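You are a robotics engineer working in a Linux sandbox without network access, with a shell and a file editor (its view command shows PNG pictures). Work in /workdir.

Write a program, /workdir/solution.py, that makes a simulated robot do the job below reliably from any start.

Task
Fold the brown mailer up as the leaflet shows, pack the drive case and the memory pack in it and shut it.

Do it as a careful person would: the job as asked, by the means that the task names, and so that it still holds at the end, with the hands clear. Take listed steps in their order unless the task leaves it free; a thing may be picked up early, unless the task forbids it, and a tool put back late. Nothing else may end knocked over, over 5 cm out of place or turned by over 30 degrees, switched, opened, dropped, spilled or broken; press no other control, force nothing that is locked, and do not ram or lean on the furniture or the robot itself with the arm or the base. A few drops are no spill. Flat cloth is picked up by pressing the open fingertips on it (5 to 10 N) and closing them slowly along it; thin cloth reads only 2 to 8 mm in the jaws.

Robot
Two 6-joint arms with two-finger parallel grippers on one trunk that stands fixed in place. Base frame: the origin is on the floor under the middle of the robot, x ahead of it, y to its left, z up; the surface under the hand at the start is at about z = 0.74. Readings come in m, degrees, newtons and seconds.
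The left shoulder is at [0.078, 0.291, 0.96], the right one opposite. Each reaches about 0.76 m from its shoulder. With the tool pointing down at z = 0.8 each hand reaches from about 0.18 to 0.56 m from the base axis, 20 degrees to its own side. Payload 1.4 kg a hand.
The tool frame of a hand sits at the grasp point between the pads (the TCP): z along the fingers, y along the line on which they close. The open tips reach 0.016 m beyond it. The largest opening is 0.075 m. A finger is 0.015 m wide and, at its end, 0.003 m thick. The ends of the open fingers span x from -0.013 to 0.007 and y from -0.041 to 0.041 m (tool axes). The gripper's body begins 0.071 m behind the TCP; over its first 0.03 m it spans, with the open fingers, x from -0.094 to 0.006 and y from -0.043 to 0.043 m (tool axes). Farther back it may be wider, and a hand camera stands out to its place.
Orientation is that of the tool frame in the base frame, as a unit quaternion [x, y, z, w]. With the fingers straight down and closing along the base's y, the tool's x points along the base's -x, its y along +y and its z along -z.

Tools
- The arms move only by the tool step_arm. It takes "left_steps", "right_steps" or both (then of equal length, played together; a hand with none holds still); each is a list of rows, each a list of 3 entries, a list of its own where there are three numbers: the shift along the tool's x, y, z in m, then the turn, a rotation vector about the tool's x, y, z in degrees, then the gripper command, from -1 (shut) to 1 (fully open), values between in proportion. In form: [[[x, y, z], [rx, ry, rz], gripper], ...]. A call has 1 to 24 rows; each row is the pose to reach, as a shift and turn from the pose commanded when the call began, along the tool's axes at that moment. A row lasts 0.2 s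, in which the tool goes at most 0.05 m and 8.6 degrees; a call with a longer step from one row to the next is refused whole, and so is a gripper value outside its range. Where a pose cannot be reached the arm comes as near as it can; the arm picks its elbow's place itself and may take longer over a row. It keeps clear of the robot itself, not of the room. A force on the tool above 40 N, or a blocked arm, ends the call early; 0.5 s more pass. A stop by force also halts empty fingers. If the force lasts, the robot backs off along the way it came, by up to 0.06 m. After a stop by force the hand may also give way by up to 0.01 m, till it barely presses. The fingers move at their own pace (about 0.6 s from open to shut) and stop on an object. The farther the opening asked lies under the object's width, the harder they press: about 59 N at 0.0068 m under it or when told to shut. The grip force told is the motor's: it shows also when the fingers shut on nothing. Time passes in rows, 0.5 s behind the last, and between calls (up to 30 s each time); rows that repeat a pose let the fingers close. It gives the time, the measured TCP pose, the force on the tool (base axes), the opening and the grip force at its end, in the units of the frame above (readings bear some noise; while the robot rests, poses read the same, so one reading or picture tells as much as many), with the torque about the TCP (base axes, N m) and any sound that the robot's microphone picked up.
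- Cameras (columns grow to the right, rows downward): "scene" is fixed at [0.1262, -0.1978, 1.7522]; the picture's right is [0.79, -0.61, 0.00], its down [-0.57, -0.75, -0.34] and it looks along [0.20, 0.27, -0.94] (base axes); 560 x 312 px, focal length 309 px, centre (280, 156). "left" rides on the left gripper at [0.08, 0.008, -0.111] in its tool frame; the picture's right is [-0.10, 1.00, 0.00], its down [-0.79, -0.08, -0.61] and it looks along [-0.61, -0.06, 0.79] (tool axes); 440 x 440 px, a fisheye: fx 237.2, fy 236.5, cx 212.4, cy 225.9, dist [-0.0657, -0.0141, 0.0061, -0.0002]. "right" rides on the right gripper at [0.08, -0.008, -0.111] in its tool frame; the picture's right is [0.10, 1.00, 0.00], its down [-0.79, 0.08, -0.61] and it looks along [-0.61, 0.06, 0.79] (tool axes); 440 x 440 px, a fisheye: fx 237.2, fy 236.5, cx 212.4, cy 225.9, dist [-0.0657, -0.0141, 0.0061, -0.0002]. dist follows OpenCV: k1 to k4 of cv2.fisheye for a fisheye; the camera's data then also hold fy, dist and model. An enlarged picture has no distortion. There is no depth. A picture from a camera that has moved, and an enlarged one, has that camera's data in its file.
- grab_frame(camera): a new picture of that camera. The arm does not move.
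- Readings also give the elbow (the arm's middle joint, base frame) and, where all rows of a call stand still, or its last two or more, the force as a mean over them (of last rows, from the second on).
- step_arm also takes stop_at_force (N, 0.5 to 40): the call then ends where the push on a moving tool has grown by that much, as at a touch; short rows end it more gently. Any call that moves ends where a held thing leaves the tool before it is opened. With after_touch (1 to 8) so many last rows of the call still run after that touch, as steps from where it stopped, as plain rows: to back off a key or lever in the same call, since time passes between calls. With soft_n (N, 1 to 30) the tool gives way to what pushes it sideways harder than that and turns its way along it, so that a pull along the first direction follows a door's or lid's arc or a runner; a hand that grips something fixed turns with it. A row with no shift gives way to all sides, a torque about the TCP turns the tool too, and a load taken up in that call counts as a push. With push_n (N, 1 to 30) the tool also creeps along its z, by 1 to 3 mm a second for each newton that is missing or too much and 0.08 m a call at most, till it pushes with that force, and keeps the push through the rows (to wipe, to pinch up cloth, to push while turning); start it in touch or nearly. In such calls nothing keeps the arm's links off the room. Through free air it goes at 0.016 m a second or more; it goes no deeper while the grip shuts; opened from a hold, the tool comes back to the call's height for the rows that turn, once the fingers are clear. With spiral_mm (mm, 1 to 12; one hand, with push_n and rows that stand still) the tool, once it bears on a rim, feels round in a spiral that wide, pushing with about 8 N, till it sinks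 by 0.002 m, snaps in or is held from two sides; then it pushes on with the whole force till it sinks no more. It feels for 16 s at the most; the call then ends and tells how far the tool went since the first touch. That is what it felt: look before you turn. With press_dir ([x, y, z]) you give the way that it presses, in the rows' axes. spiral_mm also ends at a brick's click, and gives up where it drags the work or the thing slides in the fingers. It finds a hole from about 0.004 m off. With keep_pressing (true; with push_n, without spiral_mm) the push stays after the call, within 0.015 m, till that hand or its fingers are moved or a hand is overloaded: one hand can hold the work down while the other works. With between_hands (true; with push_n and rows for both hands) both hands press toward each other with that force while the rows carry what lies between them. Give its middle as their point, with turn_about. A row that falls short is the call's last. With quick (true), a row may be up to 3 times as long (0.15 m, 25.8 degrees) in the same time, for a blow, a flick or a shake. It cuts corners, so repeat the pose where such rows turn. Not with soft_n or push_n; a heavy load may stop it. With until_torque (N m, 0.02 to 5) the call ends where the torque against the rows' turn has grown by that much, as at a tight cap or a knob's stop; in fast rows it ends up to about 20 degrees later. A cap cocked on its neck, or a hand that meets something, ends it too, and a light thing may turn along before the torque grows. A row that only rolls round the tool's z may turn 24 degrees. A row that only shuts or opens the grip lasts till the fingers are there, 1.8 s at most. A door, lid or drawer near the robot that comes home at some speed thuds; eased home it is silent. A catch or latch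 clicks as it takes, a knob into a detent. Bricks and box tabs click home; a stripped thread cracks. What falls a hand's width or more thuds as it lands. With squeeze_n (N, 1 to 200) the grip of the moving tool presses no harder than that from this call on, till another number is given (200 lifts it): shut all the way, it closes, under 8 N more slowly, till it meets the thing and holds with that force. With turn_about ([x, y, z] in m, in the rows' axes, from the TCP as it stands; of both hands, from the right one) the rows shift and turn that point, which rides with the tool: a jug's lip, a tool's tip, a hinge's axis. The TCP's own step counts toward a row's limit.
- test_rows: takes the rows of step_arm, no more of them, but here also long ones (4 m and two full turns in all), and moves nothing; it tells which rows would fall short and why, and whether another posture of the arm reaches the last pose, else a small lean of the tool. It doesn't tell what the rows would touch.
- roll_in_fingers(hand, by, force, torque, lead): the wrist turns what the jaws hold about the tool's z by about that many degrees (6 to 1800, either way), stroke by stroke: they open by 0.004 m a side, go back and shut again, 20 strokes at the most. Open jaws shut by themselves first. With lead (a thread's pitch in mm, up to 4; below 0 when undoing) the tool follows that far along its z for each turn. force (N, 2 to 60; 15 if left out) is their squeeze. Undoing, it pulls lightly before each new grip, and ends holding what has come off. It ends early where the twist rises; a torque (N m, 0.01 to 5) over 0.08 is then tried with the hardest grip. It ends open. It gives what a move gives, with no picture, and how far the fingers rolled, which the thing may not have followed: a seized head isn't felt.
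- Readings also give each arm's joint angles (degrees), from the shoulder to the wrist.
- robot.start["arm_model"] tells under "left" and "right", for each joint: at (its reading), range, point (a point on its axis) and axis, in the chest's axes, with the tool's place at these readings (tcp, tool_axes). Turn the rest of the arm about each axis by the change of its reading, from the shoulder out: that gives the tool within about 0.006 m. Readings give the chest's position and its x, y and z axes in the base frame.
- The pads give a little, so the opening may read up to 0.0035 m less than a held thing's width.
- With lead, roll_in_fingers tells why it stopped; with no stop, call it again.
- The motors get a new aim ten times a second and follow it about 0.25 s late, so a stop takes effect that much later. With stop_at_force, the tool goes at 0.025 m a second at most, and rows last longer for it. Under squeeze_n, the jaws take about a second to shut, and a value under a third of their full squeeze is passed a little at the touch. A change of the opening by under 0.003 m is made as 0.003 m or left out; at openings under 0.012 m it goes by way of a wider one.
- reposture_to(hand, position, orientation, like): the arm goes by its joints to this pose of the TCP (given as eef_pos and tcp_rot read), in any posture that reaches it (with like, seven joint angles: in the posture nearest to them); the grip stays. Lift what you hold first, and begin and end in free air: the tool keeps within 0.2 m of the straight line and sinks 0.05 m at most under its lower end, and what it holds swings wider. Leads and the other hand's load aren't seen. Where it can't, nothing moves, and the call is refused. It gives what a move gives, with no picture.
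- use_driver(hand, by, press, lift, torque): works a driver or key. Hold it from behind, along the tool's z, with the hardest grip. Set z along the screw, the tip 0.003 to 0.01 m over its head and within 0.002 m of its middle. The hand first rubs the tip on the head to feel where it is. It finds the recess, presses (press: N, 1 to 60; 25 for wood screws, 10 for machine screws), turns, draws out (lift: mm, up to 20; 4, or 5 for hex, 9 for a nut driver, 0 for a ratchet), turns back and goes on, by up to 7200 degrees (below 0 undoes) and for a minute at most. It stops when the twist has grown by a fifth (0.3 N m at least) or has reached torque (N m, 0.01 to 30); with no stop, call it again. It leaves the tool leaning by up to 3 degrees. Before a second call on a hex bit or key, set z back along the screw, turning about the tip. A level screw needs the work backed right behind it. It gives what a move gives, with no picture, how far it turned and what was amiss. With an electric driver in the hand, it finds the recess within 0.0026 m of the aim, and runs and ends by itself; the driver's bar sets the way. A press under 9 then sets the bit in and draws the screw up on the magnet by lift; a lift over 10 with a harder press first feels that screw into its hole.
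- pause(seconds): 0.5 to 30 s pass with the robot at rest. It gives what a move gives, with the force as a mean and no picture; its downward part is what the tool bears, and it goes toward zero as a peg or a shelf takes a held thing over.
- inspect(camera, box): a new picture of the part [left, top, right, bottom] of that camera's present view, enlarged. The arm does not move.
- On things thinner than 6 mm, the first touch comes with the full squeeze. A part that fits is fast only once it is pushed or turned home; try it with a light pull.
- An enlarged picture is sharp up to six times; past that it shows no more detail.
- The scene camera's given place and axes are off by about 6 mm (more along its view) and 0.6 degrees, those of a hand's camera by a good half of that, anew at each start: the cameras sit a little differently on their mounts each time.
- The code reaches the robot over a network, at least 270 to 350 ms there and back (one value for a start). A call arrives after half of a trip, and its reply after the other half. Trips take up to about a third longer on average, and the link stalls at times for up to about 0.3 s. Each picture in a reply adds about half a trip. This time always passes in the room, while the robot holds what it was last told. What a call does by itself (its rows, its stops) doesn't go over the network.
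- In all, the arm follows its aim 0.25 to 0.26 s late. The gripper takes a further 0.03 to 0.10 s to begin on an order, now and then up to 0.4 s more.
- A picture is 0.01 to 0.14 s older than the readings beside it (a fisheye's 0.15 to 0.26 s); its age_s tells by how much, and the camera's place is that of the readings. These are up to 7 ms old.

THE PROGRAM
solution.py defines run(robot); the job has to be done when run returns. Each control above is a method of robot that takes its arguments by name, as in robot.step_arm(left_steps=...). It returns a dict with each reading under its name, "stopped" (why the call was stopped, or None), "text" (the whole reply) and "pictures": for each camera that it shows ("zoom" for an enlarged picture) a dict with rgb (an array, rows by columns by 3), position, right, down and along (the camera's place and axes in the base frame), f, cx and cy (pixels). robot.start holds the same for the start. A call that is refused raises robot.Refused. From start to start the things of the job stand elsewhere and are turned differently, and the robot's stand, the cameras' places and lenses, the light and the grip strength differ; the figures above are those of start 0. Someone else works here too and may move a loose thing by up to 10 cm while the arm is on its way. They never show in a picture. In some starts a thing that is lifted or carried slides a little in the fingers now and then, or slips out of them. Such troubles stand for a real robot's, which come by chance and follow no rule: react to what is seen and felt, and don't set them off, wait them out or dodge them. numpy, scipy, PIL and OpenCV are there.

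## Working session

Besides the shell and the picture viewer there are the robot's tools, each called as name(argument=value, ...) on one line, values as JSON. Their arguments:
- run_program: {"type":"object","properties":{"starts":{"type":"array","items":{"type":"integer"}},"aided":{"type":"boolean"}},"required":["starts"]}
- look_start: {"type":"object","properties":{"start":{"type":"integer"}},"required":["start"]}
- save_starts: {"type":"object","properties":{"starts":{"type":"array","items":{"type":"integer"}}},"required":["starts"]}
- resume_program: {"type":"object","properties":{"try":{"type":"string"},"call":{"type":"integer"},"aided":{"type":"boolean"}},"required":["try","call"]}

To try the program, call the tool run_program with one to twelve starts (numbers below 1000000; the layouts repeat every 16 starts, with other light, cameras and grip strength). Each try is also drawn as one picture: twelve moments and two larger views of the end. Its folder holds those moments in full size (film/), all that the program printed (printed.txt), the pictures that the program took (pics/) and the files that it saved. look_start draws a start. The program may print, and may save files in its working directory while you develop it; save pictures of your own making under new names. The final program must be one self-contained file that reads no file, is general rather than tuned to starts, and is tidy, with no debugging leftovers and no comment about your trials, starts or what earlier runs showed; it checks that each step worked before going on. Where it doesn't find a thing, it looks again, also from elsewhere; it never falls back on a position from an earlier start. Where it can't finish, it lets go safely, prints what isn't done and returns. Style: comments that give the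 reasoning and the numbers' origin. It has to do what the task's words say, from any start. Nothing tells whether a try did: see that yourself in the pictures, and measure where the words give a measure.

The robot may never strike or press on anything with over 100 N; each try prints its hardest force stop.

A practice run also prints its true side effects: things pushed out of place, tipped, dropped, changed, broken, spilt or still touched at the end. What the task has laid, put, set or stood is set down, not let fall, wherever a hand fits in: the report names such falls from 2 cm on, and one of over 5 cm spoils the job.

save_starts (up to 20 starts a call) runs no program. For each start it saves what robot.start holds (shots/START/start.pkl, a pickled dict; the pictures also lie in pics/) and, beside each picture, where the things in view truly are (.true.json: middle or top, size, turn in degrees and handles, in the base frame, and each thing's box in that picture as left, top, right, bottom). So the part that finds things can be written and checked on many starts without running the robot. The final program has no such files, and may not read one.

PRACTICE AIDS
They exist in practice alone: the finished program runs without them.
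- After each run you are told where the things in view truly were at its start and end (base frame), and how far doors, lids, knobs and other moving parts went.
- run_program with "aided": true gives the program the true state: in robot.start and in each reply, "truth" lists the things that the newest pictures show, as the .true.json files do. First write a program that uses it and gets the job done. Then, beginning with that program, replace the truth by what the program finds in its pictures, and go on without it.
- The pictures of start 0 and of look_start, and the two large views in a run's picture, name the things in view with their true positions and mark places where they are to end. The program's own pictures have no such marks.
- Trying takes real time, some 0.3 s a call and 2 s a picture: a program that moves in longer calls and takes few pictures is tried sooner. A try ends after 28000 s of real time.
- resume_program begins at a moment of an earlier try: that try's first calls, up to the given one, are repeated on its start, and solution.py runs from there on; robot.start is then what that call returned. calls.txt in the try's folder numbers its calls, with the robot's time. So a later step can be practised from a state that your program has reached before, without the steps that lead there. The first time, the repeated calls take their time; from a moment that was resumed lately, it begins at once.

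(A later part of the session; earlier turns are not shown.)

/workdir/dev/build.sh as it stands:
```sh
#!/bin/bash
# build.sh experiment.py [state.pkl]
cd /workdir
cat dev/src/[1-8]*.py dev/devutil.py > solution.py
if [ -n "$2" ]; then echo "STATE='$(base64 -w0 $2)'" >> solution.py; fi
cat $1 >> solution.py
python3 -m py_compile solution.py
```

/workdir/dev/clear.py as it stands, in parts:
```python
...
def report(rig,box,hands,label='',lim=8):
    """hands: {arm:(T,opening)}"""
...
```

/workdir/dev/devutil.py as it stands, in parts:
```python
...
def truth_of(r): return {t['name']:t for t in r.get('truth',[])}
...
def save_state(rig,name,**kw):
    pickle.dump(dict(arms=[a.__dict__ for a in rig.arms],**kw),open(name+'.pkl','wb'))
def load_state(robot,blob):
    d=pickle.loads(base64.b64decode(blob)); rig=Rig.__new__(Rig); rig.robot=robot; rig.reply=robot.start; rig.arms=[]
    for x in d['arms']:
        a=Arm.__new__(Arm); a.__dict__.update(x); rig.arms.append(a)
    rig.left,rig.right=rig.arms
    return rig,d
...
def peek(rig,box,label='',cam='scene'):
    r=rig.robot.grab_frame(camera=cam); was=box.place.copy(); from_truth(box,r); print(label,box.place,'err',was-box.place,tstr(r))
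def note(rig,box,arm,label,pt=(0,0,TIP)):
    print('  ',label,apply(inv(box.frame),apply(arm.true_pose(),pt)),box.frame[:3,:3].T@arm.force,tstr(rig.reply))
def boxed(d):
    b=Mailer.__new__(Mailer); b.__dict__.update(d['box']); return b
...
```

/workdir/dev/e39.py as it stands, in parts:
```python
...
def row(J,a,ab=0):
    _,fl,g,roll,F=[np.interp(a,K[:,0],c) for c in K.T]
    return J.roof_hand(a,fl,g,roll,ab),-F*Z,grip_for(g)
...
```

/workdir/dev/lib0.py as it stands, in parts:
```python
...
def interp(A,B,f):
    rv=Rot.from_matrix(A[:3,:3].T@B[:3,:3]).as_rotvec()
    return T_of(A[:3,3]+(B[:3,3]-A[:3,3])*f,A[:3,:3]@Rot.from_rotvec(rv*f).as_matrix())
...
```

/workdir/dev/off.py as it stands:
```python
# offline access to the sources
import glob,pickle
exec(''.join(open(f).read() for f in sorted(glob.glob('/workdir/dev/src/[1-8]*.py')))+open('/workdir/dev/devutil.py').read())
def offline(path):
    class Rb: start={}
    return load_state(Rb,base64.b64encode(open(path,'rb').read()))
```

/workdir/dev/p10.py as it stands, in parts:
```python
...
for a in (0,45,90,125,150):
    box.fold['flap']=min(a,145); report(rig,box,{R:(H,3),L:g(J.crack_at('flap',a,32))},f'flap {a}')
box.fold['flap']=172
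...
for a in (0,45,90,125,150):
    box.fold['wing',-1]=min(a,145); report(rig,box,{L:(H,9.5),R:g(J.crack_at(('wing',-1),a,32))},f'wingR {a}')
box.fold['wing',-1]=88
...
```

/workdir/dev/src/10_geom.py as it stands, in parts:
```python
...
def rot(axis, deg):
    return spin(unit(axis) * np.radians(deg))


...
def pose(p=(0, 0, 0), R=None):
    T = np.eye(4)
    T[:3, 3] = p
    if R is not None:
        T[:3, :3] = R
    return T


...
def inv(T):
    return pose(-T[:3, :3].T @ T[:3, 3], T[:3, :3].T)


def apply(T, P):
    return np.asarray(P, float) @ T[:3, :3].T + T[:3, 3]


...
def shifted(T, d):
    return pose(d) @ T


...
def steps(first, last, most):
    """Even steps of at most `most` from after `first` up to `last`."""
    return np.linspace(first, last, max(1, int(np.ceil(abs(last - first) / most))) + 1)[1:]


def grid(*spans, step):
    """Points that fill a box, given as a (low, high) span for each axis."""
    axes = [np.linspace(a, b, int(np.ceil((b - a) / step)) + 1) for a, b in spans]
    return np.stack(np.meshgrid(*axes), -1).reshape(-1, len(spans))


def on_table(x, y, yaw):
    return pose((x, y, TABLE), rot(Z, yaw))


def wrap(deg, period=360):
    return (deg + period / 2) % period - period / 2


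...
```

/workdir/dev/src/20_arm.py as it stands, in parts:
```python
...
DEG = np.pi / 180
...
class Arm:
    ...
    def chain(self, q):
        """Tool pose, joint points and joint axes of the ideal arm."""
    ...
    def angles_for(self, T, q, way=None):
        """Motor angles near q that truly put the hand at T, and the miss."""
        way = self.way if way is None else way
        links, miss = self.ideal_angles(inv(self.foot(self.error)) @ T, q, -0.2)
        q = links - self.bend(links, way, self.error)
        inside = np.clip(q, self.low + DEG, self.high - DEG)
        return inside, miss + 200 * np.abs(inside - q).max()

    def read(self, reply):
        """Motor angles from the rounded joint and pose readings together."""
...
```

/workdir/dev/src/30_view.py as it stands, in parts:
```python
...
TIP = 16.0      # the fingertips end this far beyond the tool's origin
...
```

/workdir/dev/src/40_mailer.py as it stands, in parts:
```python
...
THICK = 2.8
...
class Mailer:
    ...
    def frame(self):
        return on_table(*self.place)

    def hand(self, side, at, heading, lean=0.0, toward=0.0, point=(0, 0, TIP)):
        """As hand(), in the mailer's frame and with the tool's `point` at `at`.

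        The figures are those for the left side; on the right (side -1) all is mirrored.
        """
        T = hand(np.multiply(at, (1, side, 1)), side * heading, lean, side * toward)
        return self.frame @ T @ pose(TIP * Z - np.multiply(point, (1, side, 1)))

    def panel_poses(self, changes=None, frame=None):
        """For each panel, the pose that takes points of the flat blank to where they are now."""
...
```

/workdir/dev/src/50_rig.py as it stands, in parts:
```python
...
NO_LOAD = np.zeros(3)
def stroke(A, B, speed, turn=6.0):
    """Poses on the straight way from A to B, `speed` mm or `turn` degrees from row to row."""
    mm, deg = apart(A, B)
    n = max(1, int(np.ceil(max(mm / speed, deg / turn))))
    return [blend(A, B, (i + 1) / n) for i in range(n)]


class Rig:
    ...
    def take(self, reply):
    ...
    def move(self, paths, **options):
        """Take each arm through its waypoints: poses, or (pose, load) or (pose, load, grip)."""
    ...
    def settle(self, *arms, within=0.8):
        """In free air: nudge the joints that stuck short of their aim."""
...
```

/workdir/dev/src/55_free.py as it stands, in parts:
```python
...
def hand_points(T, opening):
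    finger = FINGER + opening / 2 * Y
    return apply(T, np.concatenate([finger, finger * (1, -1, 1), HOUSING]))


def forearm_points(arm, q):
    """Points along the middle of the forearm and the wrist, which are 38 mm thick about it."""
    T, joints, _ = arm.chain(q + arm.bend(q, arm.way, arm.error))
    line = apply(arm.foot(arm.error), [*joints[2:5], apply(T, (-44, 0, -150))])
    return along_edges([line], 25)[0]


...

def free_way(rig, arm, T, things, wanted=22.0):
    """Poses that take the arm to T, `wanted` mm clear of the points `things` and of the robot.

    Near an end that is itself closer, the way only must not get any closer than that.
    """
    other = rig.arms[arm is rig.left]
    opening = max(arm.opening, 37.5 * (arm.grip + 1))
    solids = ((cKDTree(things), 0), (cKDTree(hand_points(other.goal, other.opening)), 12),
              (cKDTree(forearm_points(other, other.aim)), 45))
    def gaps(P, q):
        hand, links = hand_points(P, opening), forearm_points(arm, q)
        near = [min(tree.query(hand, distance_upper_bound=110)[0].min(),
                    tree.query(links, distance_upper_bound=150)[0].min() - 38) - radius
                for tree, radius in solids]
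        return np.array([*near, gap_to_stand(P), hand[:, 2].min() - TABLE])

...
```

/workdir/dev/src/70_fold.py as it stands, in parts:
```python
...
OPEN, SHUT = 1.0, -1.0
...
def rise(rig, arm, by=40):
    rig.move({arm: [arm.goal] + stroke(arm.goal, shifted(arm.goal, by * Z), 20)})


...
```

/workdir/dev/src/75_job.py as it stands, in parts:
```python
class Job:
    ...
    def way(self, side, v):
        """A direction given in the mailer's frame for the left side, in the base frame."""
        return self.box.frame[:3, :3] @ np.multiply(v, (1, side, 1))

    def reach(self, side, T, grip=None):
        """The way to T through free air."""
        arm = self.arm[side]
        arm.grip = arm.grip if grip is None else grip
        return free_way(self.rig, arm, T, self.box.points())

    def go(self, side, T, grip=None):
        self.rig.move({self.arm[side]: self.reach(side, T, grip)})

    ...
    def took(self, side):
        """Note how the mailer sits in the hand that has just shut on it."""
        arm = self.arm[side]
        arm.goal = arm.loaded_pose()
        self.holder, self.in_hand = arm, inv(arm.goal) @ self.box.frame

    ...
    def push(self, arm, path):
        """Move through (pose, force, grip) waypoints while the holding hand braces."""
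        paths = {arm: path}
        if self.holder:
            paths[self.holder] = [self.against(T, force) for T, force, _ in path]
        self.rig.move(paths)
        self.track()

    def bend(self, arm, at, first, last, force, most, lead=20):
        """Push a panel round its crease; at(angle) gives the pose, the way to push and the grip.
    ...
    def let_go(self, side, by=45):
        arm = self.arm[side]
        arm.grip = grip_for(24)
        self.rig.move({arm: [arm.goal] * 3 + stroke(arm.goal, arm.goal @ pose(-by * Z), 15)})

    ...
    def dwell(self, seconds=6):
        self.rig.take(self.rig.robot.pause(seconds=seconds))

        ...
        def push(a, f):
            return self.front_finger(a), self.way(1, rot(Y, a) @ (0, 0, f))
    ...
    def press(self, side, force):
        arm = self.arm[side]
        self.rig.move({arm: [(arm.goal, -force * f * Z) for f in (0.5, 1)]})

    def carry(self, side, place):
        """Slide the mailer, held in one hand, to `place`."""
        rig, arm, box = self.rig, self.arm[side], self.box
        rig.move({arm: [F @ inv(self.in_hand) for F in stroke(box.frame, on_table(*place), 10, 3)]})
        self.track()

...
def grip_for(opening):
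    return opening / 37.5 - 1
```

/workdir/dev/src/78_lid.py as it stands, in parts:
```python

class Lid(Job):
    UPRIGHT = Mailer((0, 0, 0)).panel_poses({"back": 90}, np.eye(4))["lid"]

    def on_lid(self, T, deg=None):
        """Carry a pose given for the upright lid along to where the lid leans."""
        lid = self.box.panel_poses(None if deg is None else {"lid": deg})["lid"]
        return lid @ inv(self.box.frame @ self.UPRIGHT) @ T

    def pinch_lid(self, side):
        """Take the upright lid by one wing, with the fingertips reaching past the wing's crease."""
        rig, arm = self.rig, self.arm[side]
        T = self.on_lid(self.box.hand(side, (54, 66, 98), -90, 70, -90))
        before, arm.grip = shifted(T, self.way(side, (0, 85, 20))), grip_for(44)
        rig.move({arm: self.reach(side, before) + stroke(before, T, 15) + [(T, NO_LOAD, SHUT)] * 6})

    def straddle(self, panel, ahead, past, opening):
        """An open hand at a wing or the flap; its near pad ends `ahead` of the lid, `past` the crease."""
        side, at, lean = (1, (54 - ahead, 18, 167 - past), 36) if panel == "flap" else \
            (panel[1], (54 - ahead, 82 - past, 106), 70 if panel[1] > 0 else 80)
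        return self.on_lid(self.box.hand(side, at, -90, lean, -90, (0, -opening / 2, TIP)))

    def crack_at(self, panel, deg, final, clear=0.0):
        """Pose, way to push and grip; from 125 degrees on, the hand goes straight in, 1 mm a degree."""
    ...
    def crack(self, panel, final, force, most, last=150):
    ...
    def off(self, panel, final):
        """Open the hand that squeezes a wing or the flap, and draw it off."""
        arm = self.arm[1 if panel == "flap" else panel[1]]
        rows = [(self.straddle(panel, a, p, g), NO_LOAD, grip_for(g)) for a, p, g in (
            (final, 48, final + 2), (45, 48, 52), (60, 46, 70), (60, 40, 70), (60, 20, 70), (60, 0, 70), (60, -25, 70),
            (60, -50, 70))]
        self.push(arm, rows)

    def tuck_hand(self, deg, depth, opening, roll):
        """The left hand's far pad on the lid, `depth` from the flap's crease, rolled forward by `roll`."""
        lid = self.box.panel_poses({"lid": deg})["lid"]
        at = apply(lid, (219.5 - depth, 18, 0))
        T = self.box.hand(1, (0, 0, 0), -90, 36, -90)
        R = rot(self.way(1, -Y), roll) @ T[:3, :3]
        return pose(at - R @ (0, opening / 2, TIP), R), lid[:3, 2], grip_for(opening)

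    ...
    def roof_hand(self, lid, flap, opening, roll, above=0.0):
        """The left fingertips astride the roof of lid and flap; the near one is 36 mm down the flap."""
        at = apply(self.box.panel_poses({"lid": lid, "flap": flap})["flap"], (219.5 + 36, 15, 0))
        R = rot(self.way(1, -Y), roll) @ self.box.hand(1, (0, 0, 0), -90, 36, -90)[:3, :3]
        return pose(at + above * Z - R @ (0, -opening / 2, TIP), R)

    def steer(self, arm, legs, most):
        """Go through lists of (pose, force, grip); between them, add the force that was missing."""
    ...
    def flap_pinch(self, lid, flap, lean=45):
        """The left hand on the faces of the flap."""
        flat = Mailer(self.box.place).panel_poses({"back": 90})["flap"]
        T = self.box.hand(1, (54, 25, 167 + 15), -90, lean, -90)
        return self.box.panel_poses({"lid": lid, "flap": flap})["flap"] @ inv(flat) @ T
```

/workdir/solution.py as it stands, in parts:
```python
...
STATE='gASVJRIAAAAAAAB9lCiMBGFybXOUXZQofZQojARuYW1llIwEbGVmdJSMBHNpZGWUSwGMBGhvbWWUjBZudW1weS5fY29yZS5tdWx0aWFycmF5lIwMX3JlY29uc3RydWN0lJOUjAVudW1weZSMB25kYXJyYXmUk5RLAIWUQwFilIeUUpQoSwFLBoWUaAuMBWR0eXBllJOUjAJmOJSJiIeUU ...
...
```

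resume_program(try="065_start3", call=235, aided=true)

```text
start 3: the program crashed; ended at 552 s after 2 calls; force stops 0; side effects: mailer flap is still touched; picture: runs/068_start3/film.png
truly, at the start (base frame, m): brown mailer middle [0.383, -0.011, 0.741], turned -83.0 degrees; drive case middle [0.408, 0.301, 0.748], turned -161.0 degrees; brown mailer inside top [0.387, -0.011, 0.743], turned -83.0 degrees; memory pack middle [0.384, -0.375, 0.748], turned -52.0 degrees; brown mailer right inner wall middle [0.408, -0.201, 0.741], turned to 0.0 degrees (shut 90.0, open 0.0); brown mailer right wall top middle [0.404, -0.168, 0.741], turned to 0.0 degrees (shut 90.0, open 0.0); brown mailer right front ear middle [0.316, -0.135, 0.741], turned to -0.0 degrees (shut 90.0, open 0.0); brown mailer right outer wall middle [0.4, -0.134, 0.741], turned to -0.0 degrees (shut 90.0, open 0.0); brown mailer left front ear middle [0.286, 0.091, 0.741], turned to -0.0 degrees (shut 90.0, open 0.0); brown mailer right back ear middle [0.481, -0.113, 0.741], turned to 0.0 degrees (shut 90.0, open 0.0); brown mailer left outer wall middle [0.367, 0.112, 0.741], turned to -0.0 degrees (shut 90.0, open 0.0); brown mailer left wall top middle [0.363, 0.145, 0.741], turned to 0.0 degrees (shut 90.0, open 0.0); brown mailer left inner wall middle [0.358, 0.178, 0.741], turned to 0.0 degrees (shut 90.0, open 0.0); brown mailer front wall middle [0.3, -0.022, 0.741], turned to 0.0 degrees (shut 90.0, open 0.0); brown mailer back wall middle [0.467, 0.0, 0.741], turned to -0.0 degrees (shut 90.0, open 0.0); brown mailer left back ear middle [0.451, 0.112, 0.741], turned to 0.0 degrees (shut 90.0, open 0.0)
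truly, at the end (base frame, m): brown mailer middle [0.411, -0.003, 0.751], turned -91.0 degrees; brown mailer inside top [0.415, -0.003, 0.751], turned -91.0 degrees; memory pack middle [0.384, -0.375, 0.748], turned -52.0 degrees; brown mailer tuck flap middle [0.476, -0.004, 0.923], turned to 57.4 degrees (shut 90.0, open 0.0); brown mailer right wall top middle [0.42, -0.093, 0.811], turned to 80.8 degrees (shut 90.0, open 0.0); brown mailer lid middle [0.485, -0.004, 0.853], turned to -2.1 degrees (shut 90.0, open 0.0); brown mailer left lid wing middle [0.464, 0.079, 0.858], turned to 87.2 degrees (shut 90.0, open 0.0); brown mailer right lid wing middle [0.462, -0.087, 0.858], turned to 87.8 degrees (shut 90.0, open 0.0); brown mailer right outer wall middle [0.414, -0.096, 0.781], turned to 89.6 degrees (shut 90.0, open 0.0); brown mailer right inner wall middle [0.415, -0.089, 0.782], turned to 98.4 degrees (shut 90.0, open 0.0); brown mailer left wall top middle [0.422, 0.087, 0.811], turned to 81.2 degrees (shut 90.0, open 0.0); brown mailer back wall middle [0.469, -0.004, 0.772], turned to 90.0 degrees (shut 90.0, open 0.0); brown mailer left inner wall middle [0.417, 0.083, 0.782], turned to 98.0 degrees (shut 90.0, open 0.0); brown mailer left outer wall middle [0.417, 0.091, 0.781], turned to 89.6 degrees (shut 90.0, open 0.0); brown mailer front wall middle [0.363, -0.002, 0.79], turned to 90.5 degrees (shut 90.0, open 0.0); mailer leaflet middle [0.761, -0.103, 0.873], turned -91.0 degrees
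truly, parts that move: brown mailer right inner wall turns from 90 (shut) to 0 (open) degrees: 0 at the start, 0 to 98.4 on the way, 98.4 at the end; brown mailer right wall top turns from 90 (shut) to 0 (open) degrees: 0 at the start, 0 to 80.8 on the way, 80.8 at the end; brown mailer right front ear turns from 90 (shut) to 0 (open) degrees: -0 at the start, -0 to -0 on the way, -0 at the end; brown mailer right outer wall turns from 90 (shut) to 0 (open) degrees: -0 at the start, -0 to 89.6 on the way, 89.6 at the end; brown mailer left front ear turns from 90 (shut) to 0 (open) degrees: -0 at the start, -0 to -0 on the way, -0 at the end; brown mailer right back ear turns from 90 (shut) to 0 (open) degrees: 0 at the start, 0 to 0 on the way, 0 at the end; brown mailer left outer wall turns from 90 (shut) to 0 (open) degrees: -0 at the start, -0 to 89.6 on the way, 89.6 at the end; brown mailer left wall top turns from 90 (shut) to 0 (open) degrees: 0 at the start, 0 to 81.2 on the way, 81.2 at the end
carried [400.5  -1.2  -0.8] err [24.9  1.1  0. ] [411 -3 751 y-1 t10] front=90 back=90 lid=-2 flap=57 outerL=90 topL=81 innerL=98 wingL=87 outerR=90 topR=81 innerR=98 wingR=88
Traceback (most recent call last):
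  File "solution.py", line 1425, in run
    J.steer(L,[[lean(a,min(2.4,0.5+a/6)) for a in steps(p,q,3)] for p,q in zip(E,E[1:])],3); J.dwell(6); note(rig,box,L,'dwelt')
    ~~~~~~~^^^^^^^^^^^^^^^^^^^^^^^^^^^^^^^^^^^^^^^^^^^^^^^^^^^^^^^^^^^^^^^^^^^^^^^^^^^^^^^^
  File "solution.py", line 1348, in steer
    self.rig.move({arm: [(T, force + extra, grip) for T, force, grip in leg]})
                                                      ^^^^^^^^^^^^^^
ValueError: not enough values to unpack (expected 3, got 2)
```

```bash
cd /workdir; python3 - <<'E'
p='/workdir/dev/src/78_lid.py'; s=open(p).read()
s=s.replace('''        return self.on_lid(self.box.hand(side, at, -90, lean, -90, (0, -opening / 2, TIP)))
''','''        roll = np.interp(past, (-35, 0), (14, 0)) if panel == "flap" else 0
        return self.on_lid(self.box.hand(side, at, -90, lean, -90, (0, -opening / 2, TIP), roll))
''')
open(p,'w').write(s)
p='/workdir/dev/src/40_mailer.py'; s=open(p).read()
s=s.replace('''toward=0.0, point=(0, 0, TIP)):''','''toward=0.0, point=(0, 0, TIP), roll=0.0):''')
s=s.replace('''        T = hand(np.multiply(at, (1, side, 1)), side * heading, lean, side * toward)
''','''        T = pose(np.multiply(at, (1, side, 1)), rot(-Y, roll)) @ hand(0 * Z, side * heading, lean, side * toward)
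''')
open(p,'w').write(s)
E
cat > dev/p12.py <<'E'
exec(open('dev/p10.py').read().split('H=J.on_lid')[0]); exec(open('dev/e39.py').read())
def marg(arm,T):
    q,m=arm.angles_for(T,np.radians([25*arm.side,25,110,0,60,-60*arm.side*0]))
    if m>1: return -m
    return min(np.degrees(np.minimum(q-arm.low,arm.high-q)).min(),np.degrees(q[2])-25)
def poses():
    P=J.on_lid(box.hand(-1,(54,66,98),-90,70,-90))
    return {'Rpinch':[(R,P),(R,shifted(P,J.way(-1,(0,85,20))))],
     'wingL':[(L,J.crack_at(('wing',1),0,32,16)[0]@pose(-25*Z))]+[(L,J.crack_at(('wing',1),a,32)[0]) for a in (0,150)],
     'flap':[(L,J.crack_at('flap',0,32,16)[0]@pose(-25*Z))]+[(L,J.crack_at('flap',a,32)[0]) for a in (0,45,80,110)],
     'fpinch':[(L,J.flap_pinch(0,44)@pose(-70*Z)),(L,J.flap_pinch(38,35)),(L,J.flap_pinch(22,45)@pose(-55*Z))],
     'wingR':[(R,J.crack_at(('wing',-1),0,32,16)[0]@pose(-25*Z))]+[(R,J.crack_at(('wing',-1),a,32)[0]) for a in (0,150)]+[(R,J.straddle(('wing',-1),60,-50,70))],
     'roof':[(L,row(J,22,30)[0])]+[(L,row(J,a)[0]) for a in (27,37,66)]}
for x in (390,415,440):
  for y in (-30,30):
    for yaw in (-10,0,10):
        box.place[:]=(x,y,yaw); print(box.place,{k:round(min(marg(*p) for p in v)) for k,v in poses().items()})
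E
python3 dev/p12.py
```

```text
[390. -30. -10.] {'Rpinch': 18, 'wingL': 12, 'flap': 24, 'fpinch': 8, 'wingR': 8, 'roof': 21}
[390. -30.   0.] {'Rpinch': 13, 'wingL': 18, 'flap': 37, 'fpinch': 9, 'wingR': -18, 'roof': 32}
[390. -30.  10.] {'Rpinch': -21, 'wingL': 20, 'flap': 45, 'fpinch': 13, 'wingR': -89, 'roof': 42}
[390.  30. -10.] {'Rpinch': 22, 'wingL': -44, 'flap': 28, 'fpinch': 3, 'wingR': 12, 'roof': 20}
[390.  30.   0.] {'Rpinch': 18, 'wingL': 16, 'flap': 37, 'fpinch': 2, 'wingR': 8, 'roof': 30}
[390.  30.  10.] {'Rpinch': 14, 'wingL': 18, 'flap': 44, 'fpinch': 5, 'wingR': -67, 'roof': 33}
[415. -30. -10.] {'Rpinch': 18, 'wingL': -18, 'flap': 5, 'fpinch': 11, 'wingR': 8, 'roof': 15}
[415. -30.   0.] {'Rpinch': 14, 'wingL': 18, 'flap': 27, 'fpinch': 11, 'wingR': -13, 'roof': 28}
[415. -30.  10.] {'Rpinch': -34, 'wingL': 20, 'flap': 40, 'fpinch': 15, 'wingR': -112, 'roof': 38}
[415.  30. -10.] {'Rpinch': 22, 'wingL': -70, 'flap': 22, 'fpinch': 7, 'wingR': 12, 'roof': 15}
[415.  30.   0.] {'Rpinch': 18, 'wingL': 17, 'flap': 33, 'fpinch': 5, 'wingR': 8, 'roof': 26}
[415.  30.  10.] {'Rpinch': 12, 'wingL': 18, 'flap': 42, 'fpinch': 7, 'wingR': -64, 'roof': 37}
[440. -30. -10.] {'Rpinch': 19, 'wingL': -23, 'flap': -21, 'fpinch': 14, 'wingR': 8, 'roof': 2}
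[440. -30.   0.] {'Rpinch': 15, 'wingL': 18, 'flap': 11, 'fpinch': 13, 'wingR': -47, 'roof': 22}
[440. -30.  10.] {'Rpinch': -105, 'wingL': 20, 'flap': 29, 'fpinch': 16, 'wingR': -141, 'roof': 33}
[440.  30. -10.] {'Rpinch': 22, 'wingL': -68, 'flap': 0, 'fpinch': 11, 'wingR': 12, 'roof': 8}
[440.  30.   0.] {'Rpinch': 18, 'wingL': 13, 'flap': 25, 'fpinch': 8, 'wingR': 8, 'roof': 22}
[440.  30.  10.] {'Rpinch': 3, 'wingL': 18, 'flap': 38, 'fpinch': 9, 'wingR': -50, 'roof': 33}
```

```bash
cd /workdir; python3 - <<'E'
p='/workdir/dev/src/78_lid.py'; s=open(p).read()
s=s.replace('70 if panel[1] > 0 else 80)','np.interp(past, (-20, 35), (62, 80)))')
open(p,'w').write(s)
E
sed -i 's/for x in (390,415,440)/for x in (405,435)/; s/for y in (-30,30)/for y in (-15,15)/; s/for yaw in (-10,0,10)/for yaw in (-6,0,6)/' dev/p12.py; python3 dev/p12.py
cat > dev/p11.py <<'E'
exec(open('dev/p10.py').read().split('H=J.on_lid')[0])
g=lambda x:(x[0],37.5*(x[2]+1))
box.place[:]=(420,0,0); box.fold['wing',1]=87; box.fold['flap']=42
H=J.flap_pinch(0,42)
for a in (0,45,90,110,125,150):
    box.fold['wing',-1]=min(a,145); report(rig,box,{L:(H,3),R:g(J.crack_at(('wing',-1),a,32))},f'wingR {a}')
box.fold['wing',-1]=0
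for a in (0,30,60,90,110):
    box.fold['flap']=a; report(rig,box,{L:g(J.crack_at('flap',a,32))},f'flap {a}')
E
python3 dev/p11.py
```

```text
[405. -15.  -6.] {'Rpinch': 18, 'wingL': 11, 'flap': 26, 'fpinch': 8, 'wingR': 18, 'roof': 23}
[405. -15.   0.] {'Rpinch': 19, 'wingL': 16, 'flap': 35, 'fpinch': 9, 'wingR': 13, 'roof': 29}
[405. -15.   6.] {'Rpinch': 7, 'wingL': 21, 'flap': 40, 'fpinch': 10, 'wingR': 9, 'roof': 36}
[405.  15.  -6.] {'Rpinch': 19, 'wingL': 9, 'flap': 29, 'fpinch': 5, 'wingR': 22, 'roof': 22}
[405.  15.   0.] {'Rpinch': 18, 'wingL': 12, 'flap': 35, 'fpinch': 5, 'wingR': 16, 'roof': 29}
[405.  15.   6.] {'Rpinch': 17, 'wingL': 17, 'flap': 40, 'fpinch': 6, 'wingR': 12, 'roof': 35}
[435. -15.  -6.] {'Rpinch': 18, 'wingL': 10, 'flap': 3, 'fpinch': 11, 'wingR': 17, 'roof': 15}
[435. -15.   0.] {'Rpinch': 19, 'wingL': 15, 'flap': 19, 'fpinch': 11, 'wingR': 13, 'roof': 23}
[435. -15.   6.] {'Rpinch': 5, 'wingL': 20, 'flap': 29, 'fpinch': 13, 'wingR': -29, 'roof': 30}
[435.  15.  -6.] {'Rpinch': 19, 'wingL': -2, 'flap': 14, 'fpinch': 9, 'wingR': 21, 'roof': 16}
[435.  15.   0.] {'Rpinch': 18, 'wingL': 12, 'flap': 25, 'fpinch': 9, 'wingR': 16, 'roof': 23}
[435.  15.   6.] {'Rpinch': 17, 'wingL': 17, 'flap': 34, 'fpinch': 9, 'wingR': 6, 'roof': 30}
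wingR 0 | L q=[31, 12, 123, -13, 67, -64] tip(flap:0) fing(flap:0) | R q=[4, 47, 79, 45, 28, -80] tip(wingR:1) fing(wingR:0) | hands 157 links 236
wingR 45 | L q=[31, 12, 123, -13, 67, -64] tip(flap:0) fing(flap:0) | R q=[6, 40, 92, 36, 29, -77] tip(wingR:0) fing(wingR:2) | hands 144 links 218
wingR 90 | L q=[31, 12, 123, -13, 67, -64] tip(flap:0) fing(flap:0) | R q=[9, 37, 101, 21, 24, -67] tip(wingR:0) fing(wingR:5) | hands 125 links 199
wingR 110 | L q=[31, 12, 123, -13, 67, -64] tip(flap:0) fing(flap:0) | R q=[9, 37, 105, 8, 20, -60] tip(wingR:0) fing(wingR:5) | hands 114 links 195
wingR 125 | L q=[31, 12, 123, -13, 67, -64] tip(flap:0) fing(flap:0) | R q=[10, 38, 108, -3, 17, -52] tip(wingR:0) fing(lid:6,wingR:5) | hands 105 links 193
wingR 150 | L q=[31, 12, 123, -13, 67, -64] tip(flap:0) fing(flap:0) | R q=[13, 41, 112, -26, 16, -36] tip(lid:0,wingR:0) fing(lid:0,flap:2,wingR:0) | hands 85 links 174
flap 0 | L q=[27, 36, 64, 49, 63, -59] tip(flap:0) fing(flap:0)
flap 30 | L q=[28, 31, 73, 45, 64, -58] tip(flap:0) fing(flap:1)
flap 60 | L q=[29, 31, 75, 45, 62, -57] tip(flap:0) fing(flap:3)
flap 90 | L q=[28, 37, 70, 52, 58, -56] tip(flap:0) fing(flap:6)
flap 110 | L q=[27, 38, 71, 50, 57, -56] tip(flap:0) fing(flap:5)
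```

```bash
cd /workdir
python3 - <<'E'
p='/workdir/dev/src/55_free.py'; s=open(p).read()
s=s.replace('def free_way(rig, arm, T, things, wanted=22.0):','def free_way(rig, arm, T, things, held=np.empty((0, 3)), wanted=22.0):')
s=s.replace('hand, links = hand_points(P, opening), forearm_points(arm, q)','hand, links = np.r_[hand_points(P, opening), apply(P, held)], forearm_points(arm, q)')
open(p,'w').write(s)
E
cat > dev/src/77_pack.py <<'E'


class Item:
    """A thing to pack: its size, and its place as x, y and the direction of its long side."""

    def __init__(self, name, size, side):
        self.name, self.size, self.side, self.place = name, np.array(size, float), side, None

    def points(self):
        a, b, c = self.size
        return apply(on_table(*self.place), grid((-a / 2, a / 2), (-b / 2, b / 2), (0, c), step=16))


class Pack(Job):

    def pick(self, item, lean):
        """Take the item across its middle. Returns the hand's pose in the item's frame."""
        rig, arm, s = self.rig, self.arm[item.side], item.side
        # Of the two ways round, take the one that keeps the camera away from the mailer.
        item.place[2] = wrap(item.place[2] + 15 * s, 180) - 15 * s
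        grasp = hand(5 * Z, 0, lean)
        T = on_table(*item.place) @ grasp
        over = shifted(T, 45 * Z)
        rig.move({arm: self.reach(s, over, OPEN) + [over] + stroke(over, T, 10)})
        rig.settle(arm)
        rig.move({arm: [(T, NO_LOAD, SHUT)] * 8}, squeeze_n=14)
        print(item.name, arm.opening)
        return grasp

    def put(self, item, grasp, place):
        """Carry the item low to the mailer's side, over the wall and down to `place` on its floor."""
        rig, arm, box, s = self.rig, self.arm[item.side], self.box, item.side
        u, v, yaw = place

        def at(*spot):
            return box.frame @ pose(spot, rot(Z, yaw)) @ grasp

        held = apply(inv(arm.goal), item.points())
        rig.move({arm: stroke(arm.goal, shifted(arm.goal, 18 * Z), 9)})
        path = free_way(rig, arm, at(-20, 190 * s, 18), box.points(), held)
        for spot, speed in (((-20, 185 * s, 80), 24), ((u - 10, v - 10 * s, 80), 24), ((u, v - 10 * s, 70), 10),
                            ((u, v - 10 * s, 32), 14), ((u, v, 28), 6)):
            path += stroke(path[-1], at(*spot), speed)
        rig.move({arm: path}); rig.settle(arm); note(rig,box,arm,'over')
        T = at(u, v, THICK)
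        rig.move({arm: stroke(arm.goal, T, 5) + [(T, -1.5 * Z)] * 2}); note(rig,box,arm,'down')
        loose = grip_for(item.size[1] + 7)
        rig.move({arm: [(T, NO_LOAD, loose)] * 4 + stroke(T, shifted(T, 24 * Z), 8)}, squeeze_n=200)

    def pack(self, memory, drive):
        rig, box, right = self.rig, self.box, self.rig.right
        self.put(memory, self.pick(memory, 32), (0, -34, 0))

        def finger(v, z):
            return box.hand(-1, (0, v, z), 0, 32)

        rig.move({right: [(finger(0, 34), NO_LOAD, SHUT)] * 4 + stroke(finger(0, 34), finger(0, 10), 8)
                  + stroke(finger(0, 10), finger(30, 10), 5)})
        rig.settle(right); note(rig,box,right,'pushed')
        rig.move({right: [finger(20, 10)] + stroke(finger(20, 10), shifted(finger(20, 90), self.way(1, (-25, 0, 0))), 20)})
        self.go(-1, box.hand(-1, (0, 200, 110), -60, 40, -90))
        self.put(drive, self.pick(drive, 10), (-3, 25, -90))
        rise(rig, rig.left, 60)
E
sed -i 's/class Lid(Job)/class Lid(Pack)/' dev/src/78_lid.py
cat >> dev/devutil.py <<'E'
def true_item(box,r,name):
    t=truth_of(r).get(name)
    if not t: return None
    F=box.G@on_table(t['centre'][0]*1000,t['centre'][1]*1000,t['yaw']); return np.r_[F[:2,3],np.degrees(np.arctan2(F[1,0],F[0,0]))]
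def in_box(box,r):
    for n in ('memory pack','drive case'):
        p=true_item(box,r,n)
        if p is not None: print(n,apply(inv(box.frame),np.r_[p[:2],truth_of(r)[n]['centre'][2]*1000]),round(p[2]-box.place[2]))
E
cat > dev/e39.py <<'E'
K=np.array([(22,55,60,-6,0),(27,66,60,-9,1.7),(37,77,60,-12,2.6),(40,90,55,-5,3.5),(46,112,44,12,3.5),(66,112,44,32,3)])
def row(J,a,ab=0):
    _,fl,g,roll,F=[np.interp(a,K[:,0],c) for c in K.T]
    return J.roof_hand(a,fl,g,roll,ab),-F*Z,grip_for(g)
def packing(rig,box,J,robot):
    J.let_go(1,70); J.took(-1)
    J.carry(-1,(420,0,0)); J.let_go(-1,70); J.holder=None; peek(rig,box,'free')
    mem,drv=Item('memory pack',(84,44,17),-1),Item('drive case',(104,38,16),1)
    for it,p in ((mem,(384,-375,-52)),(drv,(408,301,-161))):
        F=box.G@on_table(*p); it.place=np.r_[F[:2,3],np.degrees(np.arctan2(F[1,0],F[0,0]))]
    J.pack(mem,drv); peek(rig,box,'packed'); in_box(box,robot.grab_frame(camera='left'))
    save_state(rig,'s7',box=box.__dict__)
def wings(rig,box,J):
    L,R=rig.arms
    J.go(1,box.hand(1,(0,200,110),-60,40,-90))
    J.pinch_lid(-1); peek(rig,box,f'lid {R.opening}'); J.took(-1); J.press(-1,5)
    J.crack(('wing',1),32,3,8); print(L.opening)
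    J.push(L,[(L.goal,NO_LOAD,L.grip)]*2); J.dwell(6); note(rig,box,L,f'dwelt {L.opening}')
    J.off(('wing',1),32); peek(rig,box,'wing')
    J.crack('flap',32,6,10,110); J.dwell(4); note(rig,box,L,'dwelt')
    J.push(L,[(T,f*w,g) for (T,w,g),f in ((J.crack_at('flap',a,32),np.interp(a,(70,100),(0,2))) for a in steps(110,45,9))]); peek(rig,box,'flap')
    T=J.flap_pinch(0,44); before=T@pose(-70*Z)
    rig.move({L:J.reach(1,before,grip_for(50))+[before]+stroke(before,T,15)+[(T,NO_LOAD,SHUT)]*6}); peek(rig,box,f'pinched {L.opening}')
    if not 1<L.opening<4 or box.fold['wing',1]<80: return
    T=R.goal; rig.move({R:[T,T]+[(T,NO_LOAD,grip_for(20))]*3+stroke(T,shifted(T,J.way(-1,(0,90,20))),20)}); peek(rig,box,'R off')
    J.took(1); J.press(1,7)
    J.crack(('wing',-1),32,3,8); print(R.opening)
    J.push(R,[(R.goal,NO_LOAD,R.grip)]*2); J.dwell(6); note(rig,box,R,f'dwelt {R.opening}')
    J.off(('wing',-1),32); peek(rig,box,'wing')
    save_state(rig,'s9',box=box.__dict__)
    return True
def leaning(rig,box,J):
    L,R=rig.arms
    def lean(a,f):
        P=box.panel_poses({'lid':a})['lid']
        return J.flap_pinch(a,np.interp(a,(20,38),(46,35))), f*P[:3,2]-min(7,f/np.tan(max(a,1)*DEG))*P[:3,0],SHUT
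    E=(0,12,22,30,38,38)
    J.steer(L,[[lean(a,min(2.4,0.5+a/6)) for a in steps(p,q,3)] for p,q in zip(E,E[1:])],3); J.dwell(6); note(rig,box,L,'dwelt')
    T=lean(22,0)[0]
    rig.move({L:[lean(a,(a-22)/8) for a in steps(38,22,3)]+[(T,NO_LOAD,grip_for(g)) for g in (12,24,36,36)]+stroke(T,T@pose(-55*Z),15)}); J.holder=None; peek(rig,box,'off')
    save_state(rig,'s10',box=box.__dict__)
def roofing(rig,box,J):
    L,R=rig.arms
    first=row(J,22,30)
    rig.move({L:J.reach(1,first[0],first[2])+[first]+[row(J,22,h) for h in steps(30,0,7)]}); note(rig,box,L,'on')
    E=(22,30,37,40,43,46,52,59,66)
    J.steer(L,[[row(J,a) for a in np.linspace(p,q,5)[1:]] for p,q in zip(E,E[1:])],1.5)
    peek(rig,box,'in')
    save_state(rig,'s11',box=box.__dict__)
    if box.fold['lid']<60: return
    def trow(*r):
        T,w,g=J.tuck_hand(*r); return T,-3.5*Z,g
    rig.move({L:[trow(67,33,43,r) for r in steps(32,0,6)]+[trow(68,33,g,-(g-43)/3) for g in steps(43,64,4)]}); note(rig,box,L,'rolled')
    J.bend(L,lambda a:J.tuck_hand(a,33,64,-7),68,92,4,10,10)
    rig.move({L:[(L.goal,-8*Z)]}); J.dwell(8); note(rig,box,L,'dwelt')
    rig.move({L:[(L.goal,-3*Z),L.goal]+stroke(L.goal,shifted(L.goal,70*Z),8)}); peek(rig,box,'free')
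    J.dwell(20); peek(rig,box,'later')
def run(robot):
    rig,d=load_state(robot,STATE); L,R=rig.arms; box=boxed(d); J=Lid(rig,box); rig.take(robot.start)
    packing(rig,box,J,robot)
    if wings(rig,box,J): leaning(rig,box,J); roofing(rig,box,J)
E
dev/build.sh dev/e39.py runs/054_start3/s6.pkl
cat > dev/p11.py <<'E'
exec(open('dev/p10.py').read().split('H=J.on_lid')[0])
box.place[:]=(420,0,0); box.fold['back']=90
for sp in ((-20,-190,18),(-20,-185,80),(-15,-100,80),(-10,-24,80),(0,-24,70),(0,-24,32),(0,-34,3)):
    report(rig,box,{R:(box.frame@pose(sp)@hand(5*Z,0,32),51)},str(sp))
for sp in ((-20,190,18),(-20,185,80),(-13,15,80),(-3,15,70),(-3,25,3)):
    report(rig,box,{L:(box.frame@pose(sp,rot(Z,-90))@hand(5*Z,0,10),45),R:(box.hand(-1,(0,200,110),-60,40,-90),0)},str(sp))
E
python3 dev/p11.py
```

```text
(-20, -190, 18) | R q=[21, 20, 136, -8, 101, 19]
(-20, -185, 80) | R q=[22, 10, 130, 8, 102, 20]
(-15, -100, 80) | R q=[34, 19, 118, 14, 108, 31]
(-10, -24, 80) | R q=[43, 29, 102, 22, 112, 39]
(0, -24, 70) | R q=[42, 31, 101, 21, 111, 38] fing(flap:8)
(0, -24, 32) | R q=[42, 36, 104, 14, 111, 38] fing(lid:8)
(0, -34, 3) | R q=[41, 39, 107, 7, 111, 37] tip(floor:2) fing(lid:8,feR:6,outerR:6,topR:1,innerR:1,wingR:8)
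(-20, 190, 18) | L q=[20, 32, 110, 32, 80, -69] | R q=[2, 30, 97, 50, 50, -57] | hands 296 links 298
(-20, 185, 80) | L q=[21, 25, 104, 45, 80, -68] | R q=[2, 30, 97, 50, 50, -57] | hands 280 links 297
(-13, 15, 80) | L q=[41, 44, 74, 53, 81, -48] | R q=[2, 30, 97, 50, 50, -57] | hands 113 links 119
(-3, 15, 70) | L q=[40, 46, 72, 53, 81, -49] fing(lid:3,flap:3) body(lid:8,flap:8) link(flap:12) | R q=[2, 30, 97, 50, 50, -57] | hands 114 links 118
(-3, 25, 3) | L q=[39, 51, 80, 40, 81, -50] fing(front:8,lid:3) body(lid:8) link(lid:1,flap:-15) | R q=[2, 30, 97, 50, 50, -57] | hands 143 links 123
```

```bash
cd /workdir; cat > dev/p13.py <<'E'
exec(open('dev/p10.py').read().split('H=J.on_lid')[0])
T,p,a=L.chain(np.radians([0,20,100,50,90,0])); print(T[:3,:3]); print(apply(inv(T),p)); print(a@T[:3,:3])
box.place[:]=(420,0,0); box.fold['back']=90
for ln in (0,10,20,30,38):
    report(rig,box,{L:(box.frame@pose((-6,25,3),rot(Z,-90))@hand(5*Z,0,ln),44)},str(ln))
E
python3 dev/p13.py; ls runs/067_start3/film
```

```text
[[-1.   0.   0.2]
 [ 0.   1.  -0. ]
 [-0.2 -0.  -1. ]]
[[ 341.    -0.   -86.4]
 [ 314.3   -0.  -123.2]
 [ 182.3   -0.  -351.8]
 [ -44.    -0.1 -240.3]
 [ -83.5   -0.  -166.3]
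 [ -44.     0.  -131. ]]
[[ 0.2  0.   1. ]
 [ 0.   1.  -0. ]
 [ 0.   1.  -0. ]
 [ 0.   1.  -0. ]
 [-1.   0.  -0. ]
 [ 0.   0.  -1. ]]
0 | L q=[42, 57, 68, 52, 89, -47] fing(front:6,lid:7) link(lid:-2,flap:-11,wingR:16)
10 | L q=[39, 50, 81, 40, 81, -49] fing(front:5,lid:7) link(lid:3,flap:-12)
20 | L q=[36, 45, 91, 29, 73, -51] tip(floor:3) fing(front:3,lid:7) link(lid:5,flap:-13)
30 | L q=[32, 42, 99, 19, 64, -53] tip(floor:2) fing(front:1,lid:7) link(lid:2,flap:-13,wingL:12)
38 | L q=[29, 41, 105, 10, 57, -53] tip(floor:1) fing(front:0,back:7,lid:7,topL:7,innerL:7,wingL:7) link(lid:-3,flap:-13,wingL:2)
00_549s.png
01_549s.png
02_549s.png
03_555s.png
04_555s.png
05_576s.png
06_576s.png
07_600s.png
08_600s.png
09_621s.png
10_621s.png
11_622s.png
```

View /workdir/runs/065_start3/film.png

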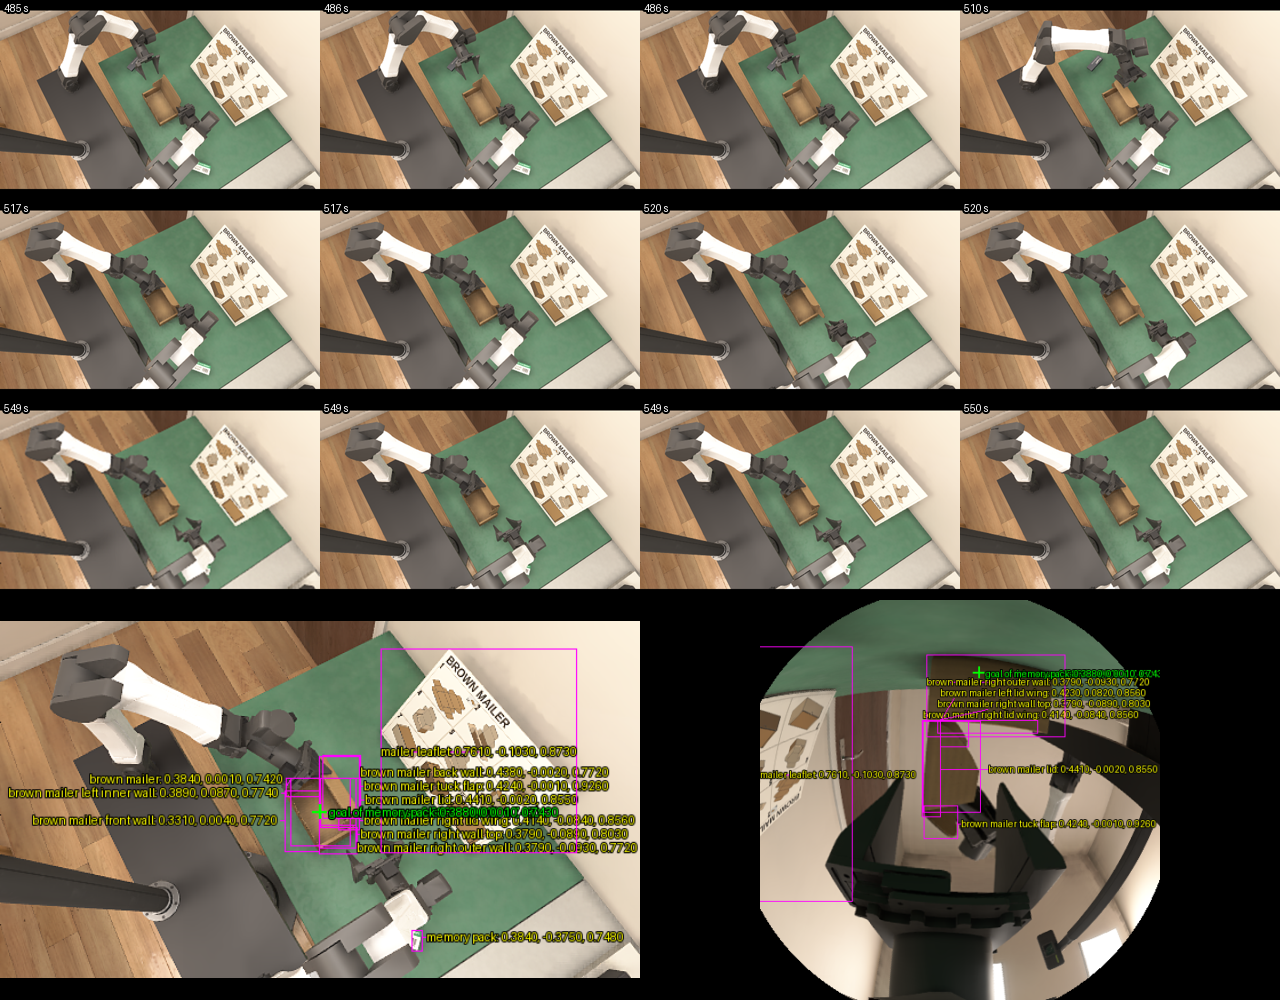

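```bash
cd /workdir; sed -i 's/(0, -34, 0))/(0, -30, 0))/; s/self.pick(drive, 10), (-3, 25, -90)/self.pick(drive, 5), (-5, 25, -90)/; s/finger(0, 34)/finger(-4, 34)/g; s/finger(0, 10)/finger(-4, 10)/g' dev/src/77_pack.py; dev/build.sh dev/e39.py runs/054_start3/s6.pkl
```

```text
(no output)
```

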